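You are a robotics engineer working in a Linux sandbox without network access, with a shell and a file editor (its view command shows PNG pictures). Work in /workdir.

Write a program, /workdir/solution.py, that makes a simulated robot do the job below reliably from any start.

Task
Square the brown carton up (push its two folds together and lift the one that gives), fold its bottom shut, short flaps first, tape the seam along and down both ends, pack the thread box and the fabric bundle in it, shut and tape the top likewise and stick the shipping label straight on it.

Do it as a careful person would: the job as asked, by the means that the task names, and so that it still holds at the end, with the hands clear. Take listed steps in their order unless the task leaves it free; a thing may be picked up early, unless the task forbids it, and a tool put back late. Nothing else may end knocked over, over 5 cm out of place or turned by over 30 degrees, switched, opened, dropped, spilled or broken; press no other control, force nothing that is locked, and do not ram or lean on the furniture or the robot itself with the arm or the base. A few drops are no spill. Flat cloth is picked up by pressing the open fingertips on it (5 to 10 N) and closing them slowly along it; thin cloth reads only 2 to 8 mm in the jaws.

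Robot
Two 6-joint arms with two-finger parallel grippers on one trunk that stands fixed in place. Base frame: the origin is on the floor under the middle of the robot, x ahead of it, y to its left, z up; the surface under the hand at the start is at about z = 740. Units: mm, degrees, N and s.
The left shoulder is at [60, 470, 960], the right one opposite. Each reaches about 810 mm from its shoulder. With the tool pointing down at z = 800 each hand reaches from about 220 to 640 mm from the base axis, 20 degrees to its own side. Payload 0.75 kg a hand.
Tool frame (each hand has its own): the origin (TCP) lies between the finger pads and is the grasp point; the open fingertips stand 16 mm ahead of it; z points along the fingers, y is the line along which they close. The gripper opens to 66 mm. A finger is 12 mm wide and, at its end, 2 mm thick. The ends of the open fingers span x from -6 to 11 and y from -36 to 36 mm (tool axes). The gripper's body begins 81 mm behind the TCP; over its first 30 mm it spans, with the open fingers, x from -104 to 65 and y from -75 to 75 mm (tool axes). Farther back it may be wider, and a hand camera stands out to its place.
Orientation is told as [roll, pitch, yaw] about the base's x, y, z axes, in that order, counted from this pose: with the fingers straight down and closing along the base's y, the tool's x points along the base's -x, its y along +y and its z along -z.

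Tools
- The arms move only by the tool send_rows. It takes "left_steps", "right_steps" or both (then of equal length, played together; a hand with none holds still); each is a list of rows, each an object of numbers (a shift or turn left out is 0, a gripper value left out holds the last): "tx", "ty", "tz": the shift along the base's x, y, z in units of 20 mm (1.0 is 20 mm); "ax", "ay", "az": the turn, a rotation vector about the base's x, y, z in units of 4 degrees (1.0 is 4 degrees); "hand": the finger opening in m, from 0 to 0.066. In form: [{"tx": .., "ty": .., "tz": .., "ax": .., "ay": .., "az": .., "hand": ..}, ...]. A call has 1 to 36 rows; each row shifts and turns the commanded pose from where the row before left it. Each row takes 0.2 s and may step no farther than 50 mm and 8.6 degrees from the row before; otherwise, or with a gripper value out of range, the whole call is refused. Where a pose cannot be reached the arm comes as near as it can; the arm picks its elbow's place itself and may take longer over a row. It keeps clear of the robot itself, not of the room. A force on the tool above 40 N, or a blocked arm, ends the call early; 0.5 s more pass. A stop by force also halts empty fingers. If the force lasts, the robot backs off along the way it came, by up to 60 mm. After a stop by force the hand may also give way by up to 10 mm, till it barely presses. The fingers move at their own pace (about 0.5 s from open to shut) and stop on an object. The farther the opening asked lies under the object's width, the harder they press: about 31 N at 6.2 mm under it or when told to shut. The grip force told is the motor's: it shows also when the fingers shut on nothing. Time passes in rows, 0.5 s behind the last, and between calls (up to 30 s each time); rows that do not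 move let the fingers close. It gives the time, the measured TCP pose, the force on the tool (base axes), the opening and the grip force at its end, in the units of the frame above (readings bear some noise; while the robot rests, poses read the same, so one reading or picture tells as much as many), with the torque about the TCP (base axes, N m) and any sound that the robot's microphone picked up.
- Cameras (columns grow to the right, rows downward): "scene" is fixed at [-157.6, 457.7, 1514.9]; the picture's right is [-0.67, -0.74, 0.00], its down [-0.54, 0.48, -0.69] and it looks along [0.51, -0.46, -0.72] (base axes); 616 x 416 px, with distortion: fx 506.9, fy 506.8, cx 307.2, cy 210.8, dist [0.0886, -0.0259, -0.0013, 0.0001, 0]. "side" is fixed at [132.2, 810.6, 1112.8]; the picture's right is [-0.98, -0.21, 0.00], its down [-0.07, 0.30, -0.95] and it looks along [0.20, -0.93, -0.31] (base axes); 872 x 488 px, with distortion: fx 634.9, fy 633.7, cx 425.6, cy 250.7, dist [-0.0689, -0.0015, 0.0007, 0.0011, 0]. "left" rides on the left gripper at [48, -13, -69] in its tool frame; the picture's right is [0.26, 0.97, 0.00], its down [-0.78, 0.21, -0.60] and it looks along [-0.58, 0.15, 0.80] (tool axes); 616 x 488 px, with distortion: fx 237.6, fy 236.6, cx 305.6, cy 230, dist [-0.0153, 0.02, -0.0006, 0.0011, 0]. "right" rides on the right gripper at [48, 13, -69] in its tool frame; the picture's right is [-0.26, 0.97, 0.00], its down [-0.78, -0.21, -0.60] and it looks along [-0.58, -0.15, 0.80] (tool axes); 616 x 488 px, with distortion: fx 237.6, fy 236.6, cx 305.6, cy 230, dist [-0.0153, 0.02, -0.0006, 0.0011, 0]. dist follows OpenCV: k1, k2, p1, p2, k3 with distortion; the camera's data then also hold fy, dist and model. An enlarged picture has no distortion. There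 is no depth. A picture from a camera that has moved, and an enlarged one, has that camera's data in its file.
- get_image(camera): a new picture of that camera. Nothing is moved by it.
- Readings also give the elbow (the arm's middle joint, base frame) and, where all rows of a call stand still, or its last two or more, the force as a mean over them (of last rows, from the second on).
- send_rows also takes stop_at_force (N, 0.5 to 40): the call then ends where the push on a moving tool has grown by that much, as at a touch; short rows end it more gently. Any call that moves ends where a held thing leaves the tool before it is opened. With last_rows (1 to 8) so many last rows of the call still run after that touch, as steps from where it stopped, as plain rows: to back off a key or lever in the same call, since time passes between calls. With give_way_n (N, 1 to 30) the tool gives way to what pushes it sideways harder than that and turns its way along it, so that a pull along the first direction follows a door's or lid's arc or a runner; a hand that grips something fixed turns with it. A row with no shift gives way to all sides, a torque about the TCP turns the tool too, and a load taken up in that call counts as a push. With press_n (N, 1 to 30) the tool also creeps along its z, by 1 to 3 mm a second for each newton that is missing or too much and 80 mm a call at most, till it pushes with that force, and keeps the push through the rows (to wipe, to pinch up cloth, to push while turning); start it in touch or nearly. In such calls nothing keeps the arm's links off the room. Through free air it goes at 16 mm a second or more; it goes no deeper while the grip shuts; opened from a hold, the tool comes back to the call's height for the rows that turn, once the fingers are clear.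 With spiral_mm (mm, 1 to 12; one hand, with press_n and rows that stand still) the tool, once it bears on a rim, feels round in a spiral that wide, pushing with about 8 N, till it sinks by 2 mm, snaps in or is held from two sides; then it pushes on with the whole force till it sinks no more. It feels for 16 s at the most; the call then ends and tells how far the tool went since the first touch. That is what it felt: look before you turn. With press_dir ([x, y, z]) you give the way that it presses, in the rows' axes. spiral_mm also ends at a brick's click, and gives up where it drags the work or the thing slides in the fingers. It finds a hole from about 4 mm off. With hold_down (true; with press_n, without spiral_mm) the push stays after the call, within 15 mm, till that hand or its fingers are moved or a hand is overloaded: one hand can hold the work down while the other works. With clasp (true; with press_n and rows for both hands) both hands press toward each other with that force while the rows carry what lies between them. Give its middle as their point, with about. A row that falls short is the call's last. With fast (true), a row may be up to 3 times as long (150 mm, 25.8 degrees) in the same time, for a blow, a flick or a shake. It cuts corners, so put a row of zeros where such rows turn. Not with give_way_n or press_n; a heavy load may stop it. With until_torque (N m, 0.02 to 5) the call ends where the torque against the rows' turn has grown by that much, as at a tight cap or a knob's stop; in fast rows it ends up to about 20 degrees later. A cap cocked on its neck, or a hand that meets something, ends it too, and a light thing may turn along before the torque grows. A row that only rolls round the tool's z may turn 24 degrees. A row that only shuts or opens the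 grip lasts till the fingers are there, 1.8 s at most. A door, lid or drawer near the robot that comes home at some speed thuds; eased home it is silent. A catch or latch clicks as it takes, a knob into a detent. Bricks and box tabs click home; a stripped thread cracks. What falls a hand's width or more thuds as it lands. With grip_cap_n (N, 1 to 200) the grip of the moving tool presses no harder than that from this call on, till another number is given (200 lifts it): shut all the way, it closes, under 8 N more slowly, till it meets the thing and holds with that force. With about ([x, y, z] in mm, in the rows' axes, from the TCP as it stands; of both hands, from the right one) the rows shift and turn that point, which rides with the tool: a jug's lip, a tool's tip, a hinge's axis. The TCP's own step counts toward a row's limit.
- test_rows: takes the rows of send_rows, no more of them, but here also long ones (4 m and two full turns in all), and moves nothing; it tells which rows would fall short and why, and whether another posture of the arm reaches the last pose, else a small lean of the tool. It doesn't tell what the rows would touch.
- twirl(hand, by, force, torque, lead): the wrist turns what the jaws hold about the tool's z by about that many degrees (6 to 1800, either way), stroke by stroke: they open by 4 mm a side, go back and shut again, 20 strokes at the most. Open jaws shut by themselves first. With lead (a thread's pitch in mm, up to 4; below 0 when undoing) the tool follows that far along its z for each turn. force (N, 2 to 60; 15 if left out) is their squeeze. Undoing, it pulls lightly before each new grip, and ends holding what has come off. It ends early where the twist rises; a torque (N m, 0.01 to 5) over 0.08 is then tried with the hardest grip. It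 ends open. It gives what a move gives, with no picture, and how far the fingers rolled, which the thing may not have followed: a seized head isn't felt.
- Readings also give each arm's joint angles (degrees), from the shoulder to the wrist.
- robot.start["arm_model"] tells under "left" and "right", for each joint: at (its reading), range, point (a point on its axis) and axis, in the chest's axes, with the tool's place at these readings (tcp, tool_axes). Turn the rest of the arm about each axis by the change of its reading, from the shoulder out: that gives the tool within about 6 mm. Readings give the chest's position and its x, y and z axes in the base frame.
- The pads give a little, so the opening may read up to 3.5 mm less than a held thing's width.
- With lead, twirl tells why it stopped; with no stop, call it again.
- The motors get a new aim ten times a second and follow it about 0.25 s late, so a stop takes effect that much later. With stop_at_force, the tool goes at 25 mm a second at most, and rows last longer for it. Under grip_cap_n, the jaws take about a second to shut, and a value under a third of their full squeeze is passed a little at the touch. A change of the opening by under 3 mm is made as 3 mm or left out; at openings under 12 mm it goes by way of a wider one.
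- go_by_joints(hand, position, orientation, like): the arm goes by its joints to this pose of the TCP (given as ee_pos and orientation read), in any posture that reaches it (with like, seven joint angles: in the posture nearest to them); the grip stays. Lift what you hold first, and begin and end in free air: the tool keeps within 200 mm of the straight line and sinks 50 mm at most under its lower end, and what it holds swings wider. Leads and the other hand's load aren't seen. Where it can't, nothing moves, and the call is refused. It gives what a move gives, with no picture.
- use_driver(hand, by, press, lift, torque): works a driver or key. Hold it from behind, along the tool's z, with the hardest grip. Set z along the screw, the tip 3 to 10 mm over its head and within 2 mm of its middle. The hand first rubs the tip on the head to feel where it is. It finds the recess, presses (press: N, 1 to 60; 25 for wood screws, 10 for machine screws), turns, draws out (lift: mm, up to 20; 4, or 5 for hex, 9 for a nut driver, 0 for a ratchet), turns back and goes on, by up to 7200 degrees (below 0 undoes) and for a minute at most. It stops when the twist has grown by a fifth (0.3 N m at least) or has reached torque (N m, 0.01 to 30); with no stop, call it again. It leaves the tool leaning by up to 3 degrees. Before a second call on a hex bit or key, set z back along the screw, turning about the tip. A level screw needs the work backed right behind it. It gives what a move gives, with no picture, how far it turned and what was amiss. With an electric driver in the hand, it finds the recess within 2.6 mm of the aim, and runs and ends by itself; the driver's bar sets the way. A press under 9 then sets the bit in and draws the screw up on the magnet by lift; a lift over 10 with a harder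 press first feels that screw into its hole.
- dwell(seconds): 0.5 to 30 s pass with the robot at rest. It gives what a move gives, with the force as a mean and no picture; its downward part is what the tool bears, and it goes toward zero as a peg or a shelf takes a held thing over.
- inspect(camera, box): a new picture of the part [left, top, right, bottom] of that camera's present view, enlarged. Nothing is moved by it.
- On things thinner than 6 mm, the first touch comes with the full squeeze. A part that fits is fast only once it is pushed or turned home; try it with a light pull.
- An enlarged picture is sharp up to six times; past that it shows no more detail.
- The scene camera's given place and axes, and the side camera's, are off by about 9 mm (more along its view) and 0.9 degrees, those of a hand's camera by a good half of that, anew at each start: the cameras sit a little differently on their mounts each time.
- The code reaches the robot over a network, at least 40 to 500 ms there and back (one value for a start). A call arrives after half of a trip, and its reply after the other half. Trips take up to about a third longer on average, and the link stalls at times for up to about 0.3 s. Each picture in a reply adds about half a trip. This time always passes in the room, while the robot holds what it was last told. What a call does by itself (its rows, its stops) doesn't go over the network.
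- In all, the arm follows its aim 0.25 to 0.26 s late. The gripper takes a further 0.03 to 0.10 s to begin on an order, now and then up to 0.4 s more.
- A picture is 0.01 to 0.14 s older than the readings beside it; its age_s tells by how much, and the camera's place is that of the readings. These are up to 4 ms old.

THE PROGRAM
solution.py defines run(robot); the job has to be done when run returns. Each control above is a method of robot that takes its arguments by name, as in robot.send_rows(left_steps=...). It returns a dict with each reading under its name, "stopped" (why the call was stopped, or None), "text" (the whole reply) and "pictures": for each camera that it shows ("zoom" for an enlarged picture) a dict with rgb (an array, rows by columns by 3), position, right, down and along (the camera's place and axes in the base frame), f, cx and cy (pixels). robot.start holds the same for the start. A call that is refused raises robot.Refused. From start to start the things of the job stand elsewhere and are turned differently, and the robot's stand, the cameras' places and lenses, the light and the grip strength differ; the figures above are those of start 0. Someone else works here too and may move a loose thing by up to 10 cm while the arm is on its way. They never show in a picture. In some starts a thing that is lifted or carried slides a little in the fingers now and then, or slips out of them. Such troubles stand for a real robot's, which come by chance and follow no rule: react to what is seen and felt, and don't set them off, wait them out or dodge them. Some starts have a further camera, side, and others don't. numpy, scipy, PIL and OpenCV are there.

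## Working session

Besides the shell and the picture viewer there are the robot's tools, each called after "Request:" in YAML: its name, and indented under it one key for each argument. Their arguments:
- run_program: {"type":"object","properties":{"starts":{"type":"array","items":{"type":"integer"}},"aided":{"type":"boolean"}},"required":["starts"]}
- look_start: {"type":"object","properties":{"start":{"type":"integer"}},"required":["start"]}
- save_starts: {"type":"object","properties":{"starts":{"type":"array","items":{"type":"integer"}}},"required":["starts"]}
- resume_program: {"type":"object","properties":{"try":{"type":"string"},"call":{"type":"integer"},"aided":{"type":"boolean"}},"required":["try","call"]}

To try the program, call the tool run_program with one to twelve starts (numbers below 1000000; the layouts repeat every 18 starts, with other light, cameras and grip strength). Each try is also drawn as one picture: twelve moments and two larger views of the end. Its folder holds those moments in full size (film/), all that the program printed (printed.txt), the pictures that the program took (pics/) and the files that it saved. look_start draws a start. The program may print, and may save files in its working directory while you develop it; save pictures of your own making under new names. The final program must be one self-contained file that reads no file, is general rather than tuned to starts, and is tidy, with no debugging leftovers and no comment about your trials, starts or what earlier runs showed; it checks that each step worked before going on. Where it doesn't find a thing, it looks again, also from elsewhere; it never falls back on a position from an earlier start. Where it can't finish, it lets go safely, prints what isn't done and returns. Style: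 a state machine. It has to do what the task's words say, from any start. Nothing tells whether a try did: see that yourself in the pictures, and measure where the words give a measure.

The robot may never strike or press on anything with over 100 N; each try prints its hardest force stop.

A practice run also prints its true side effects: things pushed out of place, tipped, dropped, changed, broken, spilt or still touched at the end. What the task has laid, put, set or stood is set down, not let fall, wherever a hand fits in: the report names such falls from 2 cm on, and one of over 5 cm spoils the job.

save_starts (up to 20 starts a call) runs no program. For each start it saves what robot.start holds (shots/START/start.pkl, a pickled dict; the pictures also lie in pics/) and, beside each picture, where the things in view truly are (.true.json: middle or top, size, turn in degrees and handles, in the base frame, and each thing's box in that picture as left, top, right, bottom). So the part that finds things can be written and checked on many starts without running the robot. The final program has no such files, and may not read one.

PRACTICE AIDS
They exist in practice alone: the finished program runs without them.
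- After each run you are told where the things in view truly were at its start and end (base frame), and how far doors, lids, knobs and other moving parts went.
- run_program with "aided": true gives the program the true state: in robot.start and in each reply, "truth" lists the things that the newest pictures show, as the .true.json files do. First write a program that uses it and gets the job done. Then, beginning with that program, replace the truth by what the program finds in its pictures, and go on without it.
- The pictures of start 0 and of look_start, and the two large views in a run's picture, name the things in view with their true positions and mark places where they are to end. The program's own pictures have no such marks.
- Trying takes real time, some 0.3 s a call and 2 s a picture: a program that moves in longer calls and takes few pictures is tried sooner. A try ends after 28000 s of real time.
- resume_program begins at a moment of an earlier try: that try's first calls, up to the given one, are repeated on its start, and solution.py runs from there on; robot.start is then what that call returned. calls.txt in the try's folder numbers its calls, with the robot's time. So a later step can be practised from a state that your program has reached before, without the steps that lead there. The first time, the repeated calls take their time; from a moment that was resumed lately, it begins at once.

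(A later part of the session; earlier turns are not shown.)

```bash
cd /workdir; wc -l src/*.py; cat solution.py; cat dev/te.py; cat dev/ex.py
```

```text
   136 src/a_geometry.py
   322 src/b_arms.py
   117 src/c_things.py
   256 src/d_view.py
   159 src/e_eyes.py
   143 src/f_open.py
   201 src/g_shut.py
   298 src/h_tape.py
   147 src/i_pack.py
   117 src/j_label.py
   114 src/z_run.py
  2010 total
exec(open('/workdir/dev/ex.py').read())
def run(robot): go(robot,limit=4,seconds=1700,shots=('wiped','cut'))
"""dev wrappers: logging eyes/job, state snapshots for resuming"""
import traceback,json
def parse(T):
    B=tube(T); end='top' if B.R[2,2]>0 else 'bottom'; yaw=wrap(B.yaw+45,180)-45
    H=Pose(B.p+(0,0,50.5),rz(yaw)); ang={}
    for n,t in T.items():
        if n.endswith(end+' flap'):
            q=H.inv()(t['pivot']); ang[('left' if q[1]>0 else 'right') if abs(q[1])>40 else ('far' if q[0]>0 else 'near')]=t['now']
    return H,ang,end,np.degrees(np.arccos(abs(B.R[2,2])))
def true_tube(T):
    if 'brown carton' in T: t=T['brown carton']; return vec(*t['centre'][:2],t['yaw']+90,wall(T))
    a,b=[vec(*T['brown carton front %s flap'%e]['centre']) for e in('bottom','top')]; return vec(*((a+b)/2)[:2],heading(b-a),wall(T))
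def true_box(T):
    H,ang,end,tilt=parse(T); return vec(*H.p[:2],H.yaw,wall(T),*[ang.get(k,999) for k in FLAPS]),end,tilt
TNAMES={'thread box':'thread box','label':'shipping label','fabric bundle':'fabric bundle','tape gun':'red tape gun'}
def truthline(T,name,stance):
    try:
        if name!='carton': t=T[TNAMES[name]]; return I(t['centre'][:2])+' '+I(t['yaw']+90*(name=='label'))
        if stance=='lying': return I(true_tube(T))
        if stance=='tipped': B=tube(T); return I(B.p)+' z '+I(100*B.R[:,2])
        v,end,tilt=true_box(T); return I(v).replace('999','?')+(f' tilt {tilt:.0f} z {parse(T)[0].p[2]:.0f}' if tilt>1.5 else '')
    except Exception: return ''
def true_roller(T):
    try:
        t=T['red tape gun']; B=parse(T)[0]; d=B.R.T@(vec(*t['centre'])-vec(*t['handles'][0])); c=B.inv()(t['centre'])
        psi=np.degrees(np.arctan2(-d[0],-d[2]))+10.4; side=np.degrees(np.arcsin(d[1]/np.linalg.norm(d)))
        return I(c+rx(side)@ry(psi)@NOSE_DOWN@ROLLER-(0,0,CARD))+f' psi {psi:.0f} side {side:.0f} box {I(B.p)} {B.yaw:.0f}'
    except Exception: return ''
_Eyes,_Job=Eyes,Job
class Stop(Exception): pass
class Tap:
    def __init__(s,robot): s.r=robot; s.pics={}; s.T={}
    def get_image(s,camera):
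        o=s.r.get_image(camera=camera); s.pics[camera]=o['pictures'][camera]
        for t in o.get('truth',[]): s.T[t['name']]=t
        return o
class Eyes(_Eyes):
    state=''; n=0
    def __init__(s,robot,arms): _Eyes.__init__(s,Tap(robot),arms)
    def save(s,tag):
        t=s.robot; T=t.T
        if t.pics:
            with open('looks.pkl','ab') as f: pickle.dump(dict(tag=tag,state=s.state,n=t.r._n,pics=t.pics,at={h:(p.p,p.R) for h,p in s.arms.reading.items()},joints=dict(s.arms.joints),opening=dict(s.arms.opening),truth=T,cal=(s.calibration.errors,s.calibration.root,{h:list(v) for h,v in s.calibration.seats.items()}),seen={k:(skey(f.shape),f.values) for k,f in s.seen.items()}),f)
            s.n+=1
        t.pics={}; t.T={}; return T
    def views_from(s,*a):
        if s.save('missed'): print('   (no find)')
        return _Eyes.views_from(s,*a)
    def accept(s,name,fit):
        n=s.n; T=s.save(name); r=_Eyes.accept(s,name,fit); k=skey(fit.shape)
        print(f'   L{n} {k[:6]} {I(fit.values)} f{fit.found:.2f}/{fit.sought:.0f} | T',truthline(T,name,k)); return r
    def again(s,name,hands):
        r=_Eyes.again(s,name,hands)
        if not r: print(f'   L{s.n} NOT SEEN AGAIN',truthline(s.save('lost'),name,skey(s.seen[name].shape)))
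        return r
    def gun_hold(s):
        try: H=_Eyes.gun_hold(s)
        finally: n=s.n; T=s.save('gun_hold')
        t=T.get('red tape gun'); G=s.arms.at['right']@H.inv()
        print(f'   L{n} gun alpha',I(heading((-H.R[2,2],H.R[0,2]))),'tcp',I(H.p),'centre',I(G.p),'| T',t and t['centre']); return H
    def gun_error(s,box,gun):
        er=_Eyes.gun_error(s,box,gun); n=s.n; T=s.save('gun_error')
        print(f'   L{n} roller est',I(box.inv()(gun(ROLLER))-(0,0,CARD)),'err',er is not None and I(er),'| T',true_roller(T)); return er
    def snap(s,tag,hands=HANDS):
        for h in hands: s.robot.get_image(h)
        print(f'   L{s.n} snap',tag); return s.save(tag)
def skey(shape): return next(k for k,v in {**STANCES,**THINGS,'stuck':STUCK_LABEL}.items() if v is shape)
def _plain(o):
    if isinstance(o,Pose): return ('POSE',o.p,o.R,o.push)
    if isinstance(o,dict): return {k:_plain(v) for k,v in o.items()}
    if isinstance(o,tuple): return tuple(_plain(v) for v in o)
    return o
def _posed(o):
    if isinstance(o,tuple) and len(o)==4 and isinstance(o[0],str) and o[0]=='POSE': return Pose(*o[1:])
    if isinstance(o,dict): return {k:_posed(v) for k,v in o.items()}
    if isinstance(o,tuple): return tuple(_posed(v) for v in o)
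    return o
OPT={}
class Job(_Job):
    def __init__(s,robot):
        _Job.__init__(s,robot); s.first=None
        if robot.start['t']>1: s.restore(robot)
    def snapshot(s,state):
        a,e=s.arms,s.eyes
        d=dict(t=a.reply['t'],n=s.robot._n,state=state.__name__,pos={h:a.reading[h].p for h in HANDS},job={k:v for k,v in s.__dict__.items() if k not in('robot','arms','eyes','first','roller')},aim=a.aim,obstacle=a.obstacle,
               drives={h:d.__dict__ for h,d in a.drives.items()},cal=e.calibration.__dict__,seen={k:(skey(f.shape),f.values) for k,f in e.seen.items()})
        with open('states.pkl','ab') as f: pickle.dump(_plain(d),f)
    def restore(s,robot):
        f=open(f"/workdir/runs/{OPT['resume'][0]}/states.pkl",'rb'); L=[]
        while True:
            try: L.append(pickle.load(f))
            except EOFError: break
        d=_posed([x for x in L if x['n']==OPT['resume'][1]][-1]); a,e=s.arms,s.eyes
        s.__dict__.update(d['job']); a.obstacle=d['obstacle']; e.calibration.__dict__.update(d['cal'])
        for h in HANDS: a.drives[h].__dict__.update(d['drives'][h])
        a.read(robot.start); a.aim=d['aim']; s.first=globals()[OPT.get('first',d['state'])]
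        for k,(key,v) in d['seen'].items(): e.seen[k]=type('F',(),dict(shape={**STANCES,**THINGS}[key],values=v,views=[],cameras=[]))()
        print('restored',d['state'],'off',[I(a.reading[h].p-d['pos'][h]) for h in HANDS])
    def note(s,tag):
        if callable(tag):
            s.eyes.state=tag.__name__; s.snapshot(tag)
            print('==',tag.__name__,'#',s.robot._n,'t',I(s.arms.reply['t']))
            if (tag.__name__,s.end) in OPT.get('until',()) or s.retries>=OPT.get('limit',9) and tag not in(look_at_carton,start_over) or s.arms.reply['t']>OPT.get('seconds',1e9): raise Stop()
            return
        if s.eyes.state in('line_up_gun','tape_far_half','tape_near_half') and s.roller.lag is not None:
            print(f'  {tag}#{s.robot._n} lag',I(s.roller.lag),'Fl',I(s.arms.force['left']),'Fr',I(s.arms.force['right']),'| T',true_roller({t['name']:t for t in s.arms.reply.get('truth',[])}),*s.arms.sounds)
        else: show(s.arms,'  '+tag)
        if tag in OPT.get('snaps',()) or tag=='trouble':
            T=s.eyes.snap(tag)
            if T and 'carton' in s.eyes.seen: print('      T',truthline(T,'carton',skey(s.eyes.seen['carton'].shape)))
        if tag in OPT.get('shots',()) or tag=='trouble': zoom(s.robot,'scene',(410,-40,860),430)
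_run=run
def go(robot,**kw):
    log(); robot=Rec(robot); OPT.update(kw)
    try:
        if 'resume' in kw:
            src=open('/workdir/src/z_run.py').read(); src=src[src.index('def run('):].replace('def run(','def run2(').replace('    while state ','    state = job.first\n    while state ')
            exec(src,globals()); run2(robot)
        else: _run(robot)
        print('RETURNED')
    except Stop: print('STOPPED')
    except Exception: print(traceback.format_exc()[-900:])
"""experiment helpers on top of src/"""
import sys,glob,os,pickle,time
sys.path.insert(0,'/workdir/dev')
for f in sorted(glob.glob('/workdir/src/*.py')): exec(compile(open(f).read(),f,'exec'))
import xl
from xl import Rec,log,zoom,brief
np.set_printoptions(precision=1,suppress=True,linewidth=170)
def I(v): return ' '.join(str(int(round(x))) for x in np.ravel(v))
def show(A,tag='',hands=HANDS):
    t=f"{tag}#{getattr(A.robot,'_n','')}"
    for h in hands: t+=f" | {h[0]} tip {I(A.tip(h))} lead {I(A.lead(h))} F {I(A.force[h])} g{A.opening[h]:.0f}"
    print(t)
def truth(A,tag='',cams=('side',),extra=()):
    T={}
    for c in cams:
        for t in A.robot.get_image(camera=c).get('truth',[]): T[t['name']]=t
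    brief({'truth':list(T.values())},'   T '+tag)
    for n,t in T.items():
        if any(e in n for e in extra): print('     ',{k:v for k,v in t.items() if k not in('box','shut_open','moves')})
    return T
def startno(): return int(os.getcwd().split('start')[-1])
def wall(T):
    for n in('left wall','right wall'):
        if 'brown carton '+n in T: return T['brown carton '+n]['now']
    return 180-T['brown carton back wall']['now']
def lean(h,t,x): return axes((0,-SIDE[h]*sin(t),-cos(t)),x=x)
def tube(T):
    """carton pose from truth: x along long side (left wall +), y front->back, z to the top flaps; skew"""
    g=lambda n: vec(*T['brown carton'+n]['centre']) if 'brown carton'+n in T else None
    f,b,l,r=g(''),g(' back wall'),g(' left wall'),g(' right wall')
    c=(f+b)/2 if f is not None and b is not None else (l+r)/2
    y=unit(b-f) if f is not None and b is not None else None
    x=unit(l-r) if l is not None and r is not None else unit(l-c) if l is not None else unit(c-r)
    z=unit(np.cross(x,y)); return Pose(c,axes(z,x=x))
def tb(A,tag,cams=('scene','side')):
    T={}
    for c in cams:
        for t in A.robot.get_image(camera=c).get('truth',[]): T[t['name']]=t
    s=' '.join(''.join(w[0] for w in n.replace('back','k').split()[2:])+f"={t['now']:.0f}" for n,t in sorted(T.items()) if n.startswith('brown carton') and 'now' in t and (abs(t['now'])>1.5))
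    try: B=tube(T); print('   T',tag,'c',I(B.p),'x',I(100*B.R[:,0]),'z',I(100*B.R[:,2]),s); T['B']=B
    except Exception as e: print('   T',tag,s,'nopose')
    return T
def gunpose(A,T,tag=''):
    """gun pose from truth (centre, handle point) and the closing axis; returns it and the tool's pose in it"""
    t=T.get('red tape gun')
    if t is None: print('     no gun'); return None,None
    c=vec(*t['centre']); d=c-vec(*t['handles'][0]); y=-A.at['right'].R[:,1]
    z=unit(np.cross(d,y)); R=axes(z,x=d)@rz(-heading((88,17))); G=Pose(c,R); H=G.inv()@A.at['right']
    print('     gun',tag,'roller',I(G(ROLLER)),'x',I(100*R[:,0]),'z',I(100*R[:,2]),'tilt',t['tilt'],'tcp in gun',I(H.p),'alpha',I(heading((-H.R[2,2],H.R[0,2]))),'twist',I(np.degrees(np.arcsin(H.R[0,1]))))
    return G,H
exec(compile(open('/workdir/dev/te.py').read(),'te.py','exec'))
```

```bash
cd /workdir; cat src/a_geometry.py src/b_arms.py src/c_things.py
```

```text
from collections import Counter, namedtuple
from copy import copy
from itertools import product

import cv2
import numpy as np
from scipy.linalg import block_diag
from scipy.spatial.transform import Rotation

# ---------------------------------------------------------------- geometry

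EX, EY, EZ = np.eye(3)
DOWN = np.diag([-1.0, 1.0, -1.0])  # tool axes with the fingers straight down
TABLE = 740.0
HANDS = ("left", "right")
SIDE = {"left": 1.0, "right": -1.0}


def vec(*v):
    return np.array(v, float)


def unit(v):
    return np.asarray(v, float) / np.linalg.norm(v)


def sin(degrees):
    return np.sin(np.radians(degrees))


def cos(degrees):
    return np.cos(np.radians(degrees))


def wrap(degrees, period=360.0):
    return (degrees + period / 2) % period - period / 2


def turn(v):
    """Rotation matrix of a rotation vector in degrees."""
    angle = np.linalg.norm(v)
    if angle < 1e-12:
        return np.eye(3)
    x, y, z = np.asarray(v, float) / angle
    k = np.array([[0, -z, y], [z, 0, -x], [-y, x, 0]])
    return np.eye(3) + sin(angle) * k + (1 - cos(angle)) * k @ k


def turn_of(matrix):
    """Rotation vector, in degrees, of a rotation matrix."""
    return np.degrees(Rotation.from_matrix(matrix).as_rotvec())


def rx(a):
    return turn((a, 0, 0))


def ry(a):
    return turn((0, a, 0))


def rz(a):
    return turn((0, 0, a))


def axes(z, x=None, y=None):
    """Axes with the given z, and x or y as near to the given one as can be."""
    z = unit(z)
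    if x is None:
        x = np.cross(y, z)
    x = unit(x - z * (z @ x))
    return np.column_stack([x, np.cross(z, x), z])


def heading(v):
    return float(np.degrees(np.arctan2(v[1], v[0])))


class Pose:
    """A place p and axes R; `a @ b` is pose b, given in a, seen from outside a.

    A hand's pose may also hold the push that it is to give there: a force and its moment about p.
    """

    def __init__(self, p=(0, 0, 0), R=None, push=(0, 0, 0, 0, 0, 0)):
        self.p = np.array(p, float)
        self.R = np.eye(3) if R is None else np.array(R, float)
        self.push = np.array(push, float)

    def __matmul__(self, other):
        return Pose(self.p + self.R @ other.p, self.R @ other.R)

    def __call__(self, points):
        return self.p + np.asarray(points, float) @ self.R.T

    def inv(self):
        return Pose(-self.R.T @ self.p, self.R.T)

    def shifted(self, v):
        return Pose(self.p + v, self.R, self.push)

    def pushing(self, force, point=None):
        lever = np.zeros(3) if point is None else point - self.p
        return Pose(self.p, self.R, np.r_[force, np.cross(lever, force)])

    def turned(self, v, about=None):
        about = self.p if about is None else about
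        return Pose(about + turn(v) @ (self.p - about), turn(v) @ self.R)

    def toward(self, other, share):
        spin = turn(share * turn_of(other.R @ self.R.T))
        return Pose(self.p + share * (other.p - self.p), spin @ self.R, self.push + share * (other.push - self.push))

    def gap(self, other):
        """Distance and angle to another pose."""
        return np.linalg.norm(other.p - self.p), np.linalg.norm(turn_of(other.R @ self.R.T))

    @property
    def yaw(self):
        return heading(self.R[:, 0])


def flat_pose(x, y, yaw, z=TABLE):
    return Pose((x, y, z), rz(yaw))


def block(low, high):
    """The eight corners of a box."""
    return np.array([(x, y, z) for x in (low[0], high[0]) for y in (low[1], high[1])
                     for z in (low[2], high[2])], float)


def drum(x, y, radius, bottom, top, sides=20):
    """Corners of a prism that stands for an upright cylinder."""
    a = np.arange(sides) * 360.0 / sides
    return np.array([(x + radius * cos(b), y + radius * sin(b), z) for b in a for z in (bottom, top)])
# ---------------------------------------------------------------- arms

TIP = 16.0        # fingertips ahead of the TCP
WIDE = 66.0       # widest opening
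FOREARM, WRIST = 300.0, 199.7
UPPER_ARM = vec(60, 0, 300)
LINK_TO_TOOL = np.array([[0, 0, 1.0], [0, 1, 0], [-1, 0, 0]])
STIFFNESS = vec(145, 210, 430, 55, 60, 22)  # N m per radian
JOINT_RANGE = np.array([[-175, 175], [-104, 70], [2, 178], [-175, 175], [-105, 126], [-175, 175.0]])

HAND_OUTLINE = np.vstack([block(*part) for part in (
    ((-28, -75, -106), (25, 75, -84)), ((-25, -28, -210), (25, 28, -150)), ((-104, -22, -128), (-62, 22, -81)),
    ((44, -22, -84), (65, 22, -64)), ((-14, -60, -45), (18, 60, -45)), ((-5, -36, 0), (5, 36, TIP)))])
HAND_BALLS = np.array([(0, 0, -10), (0, 45, -92), (0, -45, -92), (-75, 0, -105), (40, 0, -80), (0, 0, -170)])
BALL = 37.0           # the radius of these balls, which fill the hand
CLUTTER = TABLE + 80  # all that lies about is lower than this


class Trouble(Exception):
    """A step did not come out as it should."""


def shoulder(hand):
    return vec(60, 470 * SIDE[hand], 960)


def links(hand, q):
    """Axes of the upper arm, the forearm and the hand at the joint angles q."""
    s = -SIDE[hand]
    upper = rz(s * q[0]) @ ry(q[1])
    fore = upper @ ry(q[2] - 90)
    return upper, fore, fore @ rx(s * q[3]) @ ry(q[4]) @ rx(s * q[5])


def forward(hand, q):
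    """Tool pose at the joint angles q."""
    upper, fore, link = links(hand, q)
    p = shoulder(hand) + upper @ UPPER_ARM + fore[:, 0] * FOREARM + link[:, 0] * WRIST
    return Pose(p, link @ LINK_TO_TOOL)


def inverse(hand, pose):
    """Joint angles for a tool pose (elbow up, wrist bent forward), or None out of reach."""
    s = -SIDE[hand]
    link = pose.R @ LINK_TO_TOOL.T
    wrist = pose.p - WRIST * link[:, 0] - shoulder(hand)
    out, span, upper = np.hypot(*wrist[:2]), np.linalg.norm(wrist), np.linalg.norm(UPPER_ARM)
    bend = (upper ** 2 + span ** 2 - FOREARM ** 2) / (2 * upper * span)
    if abs(bend) > 1:
        return None
    rise = np.degrees(np.arctan2(wrist[2], out) + np.arccos(bend))
    lean = 90 - rise - np.degrees(np.arctan2(UPPER_ARM[0], UPPER_ARM[2]))
    pitch = -heading((out - upper * cos(rise), wrist[2] - upper * sin(rise)))
    m = (rz(heading(wrist)) @ ry(pitch)).T @ link
    return vec(s * heading(wrist), lean, pitch - lean + 90, s * heading((-m[2, 0], m[1, 0])),
               np.degrees(np.arccos(np.clip(m[0, 0], -1, 1))), s * heading((m[0, 2], m[0, 1])))


def skew(hand, q, offsets):
    """Where the tool is, seen from where it is read, if the joints truly stand by these offsets beyond q."""
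    return forward(hand, q).inv() @ forward(hand, q + offsets)


def ease(hand, pose):
    """Degrees to spare at the tightest joint, a stretched arm and a straight wrist included."""
    q = inverse(hand, pose)
    if q is None:
        return -90.0
    return float(min((q - JOINT_RANGE[:, 0]).min(), (JOINT_RANGE[:, 1] - q).min(), q[4] - 8, q[2] - 18))


def easiest(hand, way, holds, enough=15.0):
    """The first of the holds with which the hand follows a thing's way with ease, else the best."""
    return max(holds, key=lambda hold: min(enough, *(ease(hand, pose @ hold) for pose in way)))


def slack(hand, q, trend):
    """By how much the soft joints must be told beyond q: their sag, and their friction along the trend."""
    upper, fore, link = links(hand, np.r_[0, q[1:]])
    load = (upper @ UPPER_ARM)[0] / 300 + 0.55 * fore[0, 0] + 0.15 * link[0, 0]
    sag = vec(0, -1.32 * load, -0.3 * fore[0, 0], 0, 0, 0)
    return sag + 0.9 * trend * vec(0.17, 0.42 + 0.67 * abs(load), 0.42, 0.24, 0.28, 0.17)


def strain(hand, q, push):
    """By how much the joints must be told beyond q for the tool to give a push."""
    s = -SIDE[hand]
    upper, fore, link = links(hand, q)
    from_wrist = WRIST * link[:, 0]
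    from_elbow = from_wrist + FOREARM * fore[:, 0]
    levers = [from_elbow + upper @ UPPER_ARM] * 2 + [from_elbow] + [from_wrist] * 3
    hinges = [s * EZ, upper[:, 1], upper[:, 1], s * fore[:, 0], (fore @ rx(s * q[3]))[:, 1], s * link[:, 0]]
    torques = np.sum(hinges * (np.cross(levers, push[:3]) + push[3:]), axis=1) / 1000
    return np.degrees(torques / STIFFNESS)


def tool(point, R, at=(0, 0, TIP)):
    """The tool pose with axes R that has its own point `at` (the fingertips' middle) at `point`."""
    return Pose(np.asarray(point, float) - R @ np.asarray(at, float), R)


def leaning(toward, angle, camera):
    """Tool axes, fingers down, with the wrist leaning toward one side and the camera on another."""
    return axes(-unit(toward) * sin(angle) - EZ * cos(angle), x=camera)


def line(start, goal, count):
    return [start.toward(goal, (i + 1) / count) for i in range(count)]


def rows_for(start, goal, step=25.0, spin=6.0):
    distance, angle = start.gap(goal)
    return int(np.ceil(max(distance / step, angle / spin, np.linalg.norm((goal.push - start.push)[:3]) / 2.5)))


def sweep(hand, start, goal):
    """The poses from start to goal with the joints turning evenly; None if either is out of reach."""
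    a, b = inverse(hand, start), inverse(hand, goal)
    if a is None or b is None:
        return None
    probe = [forward(hand, a + (b - a) * i / 12) for i in range(13)]
    gaps = np.array([p.gap(q) for p, q in zip(probe, probe[1:])]).max(0) * 12
    count = 1 + int(max(gaps[0] / 38, gaps[1] / 7.5))
    return [forward(hand, a + (b - a) * (i + 1) / count) for i in range(count)]


def room_between(paths):
    """The least gap between the hands on two paths that are played together."""
    rows = range(max(map(len, paths.values())))
    a, b = (np.array([path[min(i, len(path) - 1)](HAND_BALLS) for i in rows]) for path in paths.values())
    return np.linalg.norm(a[:, :, None] - b[:, None], axis=3).min() - 2 * BALL


class Drive:
    """Turns the poses wanted of one hand into the poses that it has to be told."""

    def __init__(self, hand):
        self.hand = hand
        self.weight, self.weight_at, self.offsets = 0.0, np.zeros(3), np.zeros(6)
        self.told = self.bias = self.give = self.q = self.trend = None

    def restart(self, reading):
        self.told, self.bias, self.give = reading, Pose(), Pose()
        self.q, self.trend = inverse(self.hand, reading), np.zeros(6)

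    def follow(self, pose):
        q = inverse(self.hand, pose)
        if q is not None:
            q = q - self.offsets
            strained = q + strain(self.hand, q, pose.push + pose.pushing(self.weight * EZ, pose(self.weight_at)).push)
            change = wrap(strained - (strained if self.q is None else self.q))
            moved = np.abs(change) > 0.2
            self.trend = np.where(moved, np.sign(change), self.trend)
            self.q = strained - np.where(moved, 0, change)
            told = strained + slack(self.hand, q, self.trend)
            self.give = pose.inv() @ forward(self.hand, told)
        led = pose @ self.give
        return Pose(led.p + self.bias.p, led.R @ self.bias.R)

    def learn(self, pose):
        """The hand, free of touch, has come to this pose for what it was told."""
        self.q, self.bias = None, Pose()
        plain = self.follow(pose)
        self.bias = Pose(self.told.p - plain.p, plain.R.T @ self.told.R)


class Arms:
    """Moves both arms; keeps where the hands are (at) and the poses last wanted (aim)."""

    def __init__(self, robot):
        self.robot = robot
        self.reading, self.at, self.force, self.opening, self.joints = {}, {}, {}, {}, {}
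        self.drives = {h: Drive(h) for h in HANDS}
        self.sounds = []
        self.obstacle = Pose(), np.zeros(3)  # the carton: its place on the table, and how far it reaches from there
        self.read(robot.start)
        self.aim = dict(self.at)
        for h, drive in self.drives.items():
            drive.restart(self.reading[h])
            drive.told = drive.follow(self.at[h])

    def read(self, reply):
        self.reply = reply
        self.sounds += str(reply.get("heard") or "").replace(",", " ").split()
        for hand in HANDS:
            angles = Rotation.from_euler("xyz", reply[hand + "_orientation"], degrees=True)
            self.reading[hand] = Pose(reply[hand + "_ee_pos"], angles.as_matrix() @ DOWN)
            self.force[hand] = vec(*reply[hand + "_ft_force"])
            self.opening[hand] = reply[hand + "_grip_width"]
            self.joints[hand] = np.delete(reply[hand + "_joint angles"], 2)
            self.at[hand] = self.reading[hand] @ skew(hand, self.joints[hand], self.drives[hand].offsets)

    def correct(self, hand, offsets):
        """From now on the joints are taken to stand by these offsets beyond their readings. Nothing moves."""
        drive, aim = self.drives[hand], self.aim[hand]
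        change = skew(hand, self.joints[hand] + drive.offsets, offsets - drive.offsets)
        drive.offsets, self.at[hand] = offsets, self.at[hand] @ change
        self.aim[hand] = Pose((aim @ change).p, aim.R @ change.R, aim.push)

    def tip(self, hand):
        return self.at[hand]((0, 0, TIP))

    def lead(self, hand):
        """How far the wanted place lies from the one that is read."""
        return self.aim[hand].p - self.at[hand].p

    def carry(self, hand, weight, at=(0, 0, 0)):
        """From now on the hand bears this weight at this point of its own."""
        self.drives[hand].weight, self.drives[hand].weight_at = weight, np.asarray(at, float)

    def play(self, paths, grips=None, **options):
        """Runs a row or more for each pose of the paths. Returns whether all rows ran."""
        grips = grips or {}
        rows = {h: [] for h in paths}
        longest = max(map(len, paths.values()))
        for poses in zip(*(path + path[-1:] * (longest - len(path)) for path in paths.values())):
            legs = {h: (self.drives[h].told, self.drives[h].follow(p)) for h, p in zip(paths, poses)}
            parts = 1 + int(max(max(d / 49, a / 8.4) for d, a in (a.gap(b) for a, b in legs.values())))
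            for h, (before, after) in legs.items():
                step = np.r_[(after.p - before.p) / 20, turn_of(after.R @ before.R.T) / 4] / parts
                row = dict(zip(("tx", "ty", "tz", "ax", "ay", "az"), step.tolist()))
                if h in grips:
                    row["hand"] = float(np.clip(grips[h], 0, WIDE)) / 1000
                rows[h] += [row] * parts
                self.drives[h].told = after
        self.aim.update({h: path[-1] for h, path in paths.items()})
        for first in range(0, len(next(iter(rows.values()))), 36):
            self.read(self.robot.send_rows(**{h + "_steps": r[first:first + 36] for h, r in rows.items()}, **options))
            if self.reply["stopped"] or any("out of reach" in key for key in self.reply):
                self.aim = dict(self.at)
                for h in HANDS:
                    self.drives[h].restart(self.reading[h])
                if "left the tool" in (self.reply["stopped"] or ""):
                    raise Trouble("a thing slipped out of the fingers")
                return False
        return True

    def move(self, goals, step=25.0, spin=6.0, rows=1, grips=None, **options):
        """Takes the hands together, on straight lines, through their poses (one or a list each)."""
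        goals = {h: g if isinstance(g, list) else [g] for h, g in goals.items()}
        paths = {h: [self.aim[h]] for h in goals}
        for leg in zip(*goals.values()):
            count = max(rows, *(rows_for(paths[h][-1], goal, step, spin) for h, goal in zip(goals, leg)))
            for h, goal in zip(goals, leg):
                paths[h] += line(paths[h][-1], goal, count)
        return self.play({h: p[1:] for h, p in paths.items()}, grips, **options)

    def shift(self, shifts, **options):
        return self.move({h: self.aim[h].shifted(v) for h, v in shifts.items()}, **options)

    def grip(self, grips, rows=4, **options):
        return self.move({h: self.aim[h] for h in grips}, rows=rows, grips=grips, **options)

    def swing(self, goals, grips=None):
        """Takes the hands through free air with their joints turning evenly."""
        paths = {h: sweep(h, self.aim[h], goal) for h, goal in goals.items()}
        return self.play(paths, grips) if all(paths.values()) else self.move(goals, grips=grips)

    def room_from_carton(self, poses):
        """How near a hand comes to the carton at these poses."""
        place, reach = self.obstacle
        beyond = np.abs(place.inv()(np.vstack([pose(HAND_OUTLINE) for pose in poses]))) - reach
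        return np.min(np.linalg.norm(np.maximum(beyond, 0), axis=1) + np.minimum(beyond.max(axis=1), 0))

    def clearance(self, poses):
        """How near a hand comes, at these poses, to the carton or to what lies about."""
        return min(self.room_from_carton(poses), *(pose(HAND_OUTLINE)[:, 2].min() - CLUTTER for pose in poses))

    def route(self, hand, goal, margin):
        """A way to the goal: straight up, across and straight down, no higher than it has to be."""
        start, best = Pose(self.aim[hand].p, self.aim[hand].R), None
        for up, down in sorted(product(range(0, 201, 40), repeat=2), key=sum):
            high, over = start.shifted(up * EZ), goal.shifted(down * EZ)
            across = sweep(hand, high, over)
            if across and min(ease(hand, high) if up else 1, ease(hand, over) if down else 1) > 0:
                room = self.clearance([high] + across)
                if best is None or room > best[0] + 2:
                    best = room, line(start, high, up // 20) + across + [over] + line(over, goal, down // 20)
                if room > margin:
                    break
        if best is None:
            raise Trouble("the %s hand cannot get there" % hand)
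        return best[1]

    def travel(self, goals, grips=None, margin=20.0):
        """Takes the hands to free places, clear of the carton and of each other, and settles them there."""
        for _ in range(3):
            paths = {h: self.route(h, goal, margin) for h, goal in goals.items()}
            if len(paths) > 1:
                timings = [{**paths, h: [self.aim[h]] * wait + paths[h]} for wait in (0, 4, 8, 16) for h in HANDS]
                paths = max(timings, key=lambda timing: min(round(room_between(timing)), 35))
            if self.play(paths, grips):
                return self.settle(goals)
            self.shift({h: 25 * EZ for h in goals})
            self.settle(goals)
        raise Trouble("the way is blocked")

    def settle(self, hands, within=3.0):
        """In free air: learns what is left of the joints' give and corrects for it."""
        goals = {h: self.aim[h] for h in hands}
        for _ in range(2):
            off = {h: g for h, g in goals.items() if max(g.gap(self.at[h]) * vec(1, 2.5)) > within}
            for h in off:
                self.drives[h].learn(self.at[h])
                self.aim[h] = self.at[h]
            if not off or not self.move(off, rows=2, step=12):
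                return

    def feel(self, ways, reach, step=3.0):
        """Steps each hand along its way till it stays behind, and aims it there. Returns whether all did."""
        ways = dict(ways)
        for _ in range(int(reach / step)):
            before = dict(self.at)
            if not self.shift({h: step * way for h, way in ways.items()}):
                return False
            for h, way in list(ways.items()):
                if (self.at[h].p - before[h].p) @ way < 0.45 * step and self.lead(h) @ way > 0.6 * step:
                    self.aim[h] = self.aim[h].shifted(-(self.lead(h) @ way) * way)
                    del ways[h]
            if not ways:
                return True
        return False
# ---------------------------------------------------------------- the things of the job

CARD = 3.5                      # thickness of the carton's board
HALF = vec(105, 75)             # half the inner length and width
HEIGHT = 101.0                  # of the walls
FLAP = 76.0
# A standing carton's frame has its origin level with the upper hinges, x along the seam and away from the robot.
# Each upper flap: its turn about z, the hinge's distance and height, half its length.
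FLAPS = {"left": (0, 75, 0, 102), "right": (180, 75, 0, 102), "far": (-90, 105, -4, 72), "near": (90, 105, -4, 72)}


def flap(name, angle):
    """A flap's frame: x along its hinge, y out through it, z to its edge. It is upright at 0 and shut at 90."""
    spin, out, height, _ = FLAPS[name]
    return Pose(R=rz(spin)) @ Pose((0, out, height), rx(angle))


# The tape gun's frame has its origin in its middle, x along the handle to the nose and z up as it lies.
ROLLER = vec(141.5, -50.5, 0)
ROLLER_RADIUS = 12.0
GUN_PITCH = 54.5  # by which it tips in the hand as it is lifted
GUN_WEIGHT, GUN_BALANCE = 4.0, vec(20, 0, 0)
NOSE_DOWN = np.array([[0, 1.0, 0], [0, 0, -1], [-1, 0, 0]])  # its axes, upright over the seam, in the carton's frame


# What a camera is to find is given as flat, convex faces: an array of faces by corners by coordinates.

def box_faces(low, high):
    return block(low, high)[[[0, 1, 3, 2], [4, 6, 7, 5], [0, 4, 5, 1], [2, 3, 7, 6], [1, 5, 7, 3]]]


def carton_faces(wall, upper, lower=0.0):
    """The standing carton with its short walls at this angle to the long ones, and its flaps at these angles."""
    slant, faces = vec(cos(wall), sin(wall), 0), []
    for (spin, _, height, half), angle in zip(FLAPS.values(), upper):
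        long, side = height == 0, cos(spin) - sin(spin)
        along, out = (EX, side * EY) if long else (slant, side * vec(sin(wall), -cos(wall), 0))
        middle = side * (HALF[1] * slant if long else HALF[0] * EX) - HEIGHT / 2 * EZ
        spans = [(middle + CARD / 2 * out + HEIGHT / 2 * EZ, -HEIGHT * EZ, half + 4.5)]
        for up, bend in ((EZ, angle), (-EZ, lower)):
            root = middle + (HEIGHT / 2 + height) * up + CARD / 2 * (cos(bend) * out + sin(bend) * up)
            spans.append((root, FLAP * (cos(bend) * up - sin(bend) * out), half))
        faces += [[root - width * along, root + width * along, root + span + width * along, root + span - width * along]
                  for root, span, width in spans]
    return np.array(faces)


def lying_faces(wall):
    """The open carton on a long wall: its frame has its origin under that wall's middle and x along the bore."""
    wall = max(wall, 0)
    middle = Pose((-HEIGHT / 2, -HALF[1] * cos(wall), CARD + HALF[1] * sin(wall)), axes(-EX, x=-EY))
    return middle(carton_faces(wall, np.zeros(4)))


def tipped_faces(*flaps):
    """The carton on a short wall: its frame has its origin in its middle and x toward the taped bottom."""
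    return Pose(-HEIGHT / 2 * EX, axes(-EX, x=EZ))(carton_faces(90, flaps, 90))


def gun_faces():
    """The gun's red parts: its handle and the hub of its roll."""
    handle = box_faces((-153, -27, -16), (-23, -7, 14))
    return np.vstack([handle[:, [0, 1, 2, 3] + [3] * 16], [drum(36, 9.5, 36, 26, 26)[::2]]])


def web_faces():
    """The tape where it comes to the gun's roller and runs round it."""
    path = [ROLLER[:2] + (ROLLER_RADIUS + 1) * vec(cos(a), sin(a)) for a in np.linspace(-145, 40, 8)]
    path.insert(0, path[0] + (-23, 33))
    return np.array([[(*a, -24), (*a, 24), (*b, 24), (*b, -24)] for a, b in zip(path, path[1:])])


def finger_faces(opening, back=36.0):
    """Both fingers, from their tips so far back, in the tool's frame."""
    tip = [(x, y, TIP) for x in (-3.3, 7.4) for y in (0, 2)]
    base = [(x, y, TIP - back) for x in (-3.3 - 0.16 * back, 7.4 + 0.25 * back) for y in (0, 2 + 0.35 * back)]
    finger = (np.array(base + tip) + (0, opening / 2, 0))[[[0, 1, 5, 4], [2, 3, 7, 6], [0, 2, 6, 4], [1, 3, 7, 5]]]
    return np.vstack([finger, finger * (1, -1, 1)])


class Shape:
    """A thing that stands on the table, told by values: its x, y and yaw, then the angles of its hinges.

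    own(*angles) gives its faces in its own frame, which is at this height. The angles are mostly near one of the
    usual sets, by about their spreads; those with a range may be anywhere in it.
    """

    def __init__(self, own, height, colour, period=180, usual=((),), spreads=(), ranges=()):
        self.own, self.height, self.colour, self.period, self.usual = own, height, colour, period, usual
        self.spreads, self.ranges = vec(20, 20, 10, *spreads), dict(ranges)

    def pose(self, values):
        return flat_pose(*values[:3], self.height)

    def faces(self, values):
        return self.pose(values)(self.own(*values[3:]))


def standing(height, lower):
    usual = [(90, 0, 0, 0, 0), (90, -22, -32, -5, -5), (90, -22, -32, 76, 76), (90, 53, 53, 80, 80), (90, 90, 90, 90, 90)]
    return Shape(lambda wall, *flaps: carton_faces(wall, flaps, lower), height, "brown", 180, usual, (3, 10, 10, 10, 10),
                 dict.fromkeys(range(4, 8), range(-42, 91, 6)))


STANCES = {
    "lying": Shape(lying_faces, TABLE, "brown", 180, [(0,), (22,), (55,), (88,)], [12], {3: range(0, 101, 10)}),
    "bottom": standing(TABLE + FLAP - 1 + HEIGHT, 0),
    "tipped": Shape(tipped_faces, TABLE + CARD + HALF[0], "brown", 360, [(0, 0, 0, 0)], [4] * 4),
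    "top": standing(TABLE + CARD + HEIGHT, 90)}
TALLEST = {"lying": 160, "bottom": 256, "tipped": 220, "top": 184}
THINGS = {
    "thread box": Shape(lambda: box_faces((-62.5, -26, 0), (62.5, 26, 44)), TABLE, "teal"),
    "fabric bundle": Shape(lambda: np.vstack([box_faces((x, -27, 31), (x + 46, 27, 38)) for x in (-65, 19)]), TABLE, "red"),
    "tape gun": Shape(gun_faces, TABLE + 29, "red", 360),
    "label": Shape(lambda: box_faces((-57, -38, 0), (57, 38, 0))[4:], TABLE + 75, "white")}
STUCK_LABEL = Shape(THINGS["label"].own, TABLE + 2 * CARD + HEIGHT, "white")
Held = namedtuple("Held", "faces colour spreads")  # a thing that rides with a hand: its faces in the tool's frame
```

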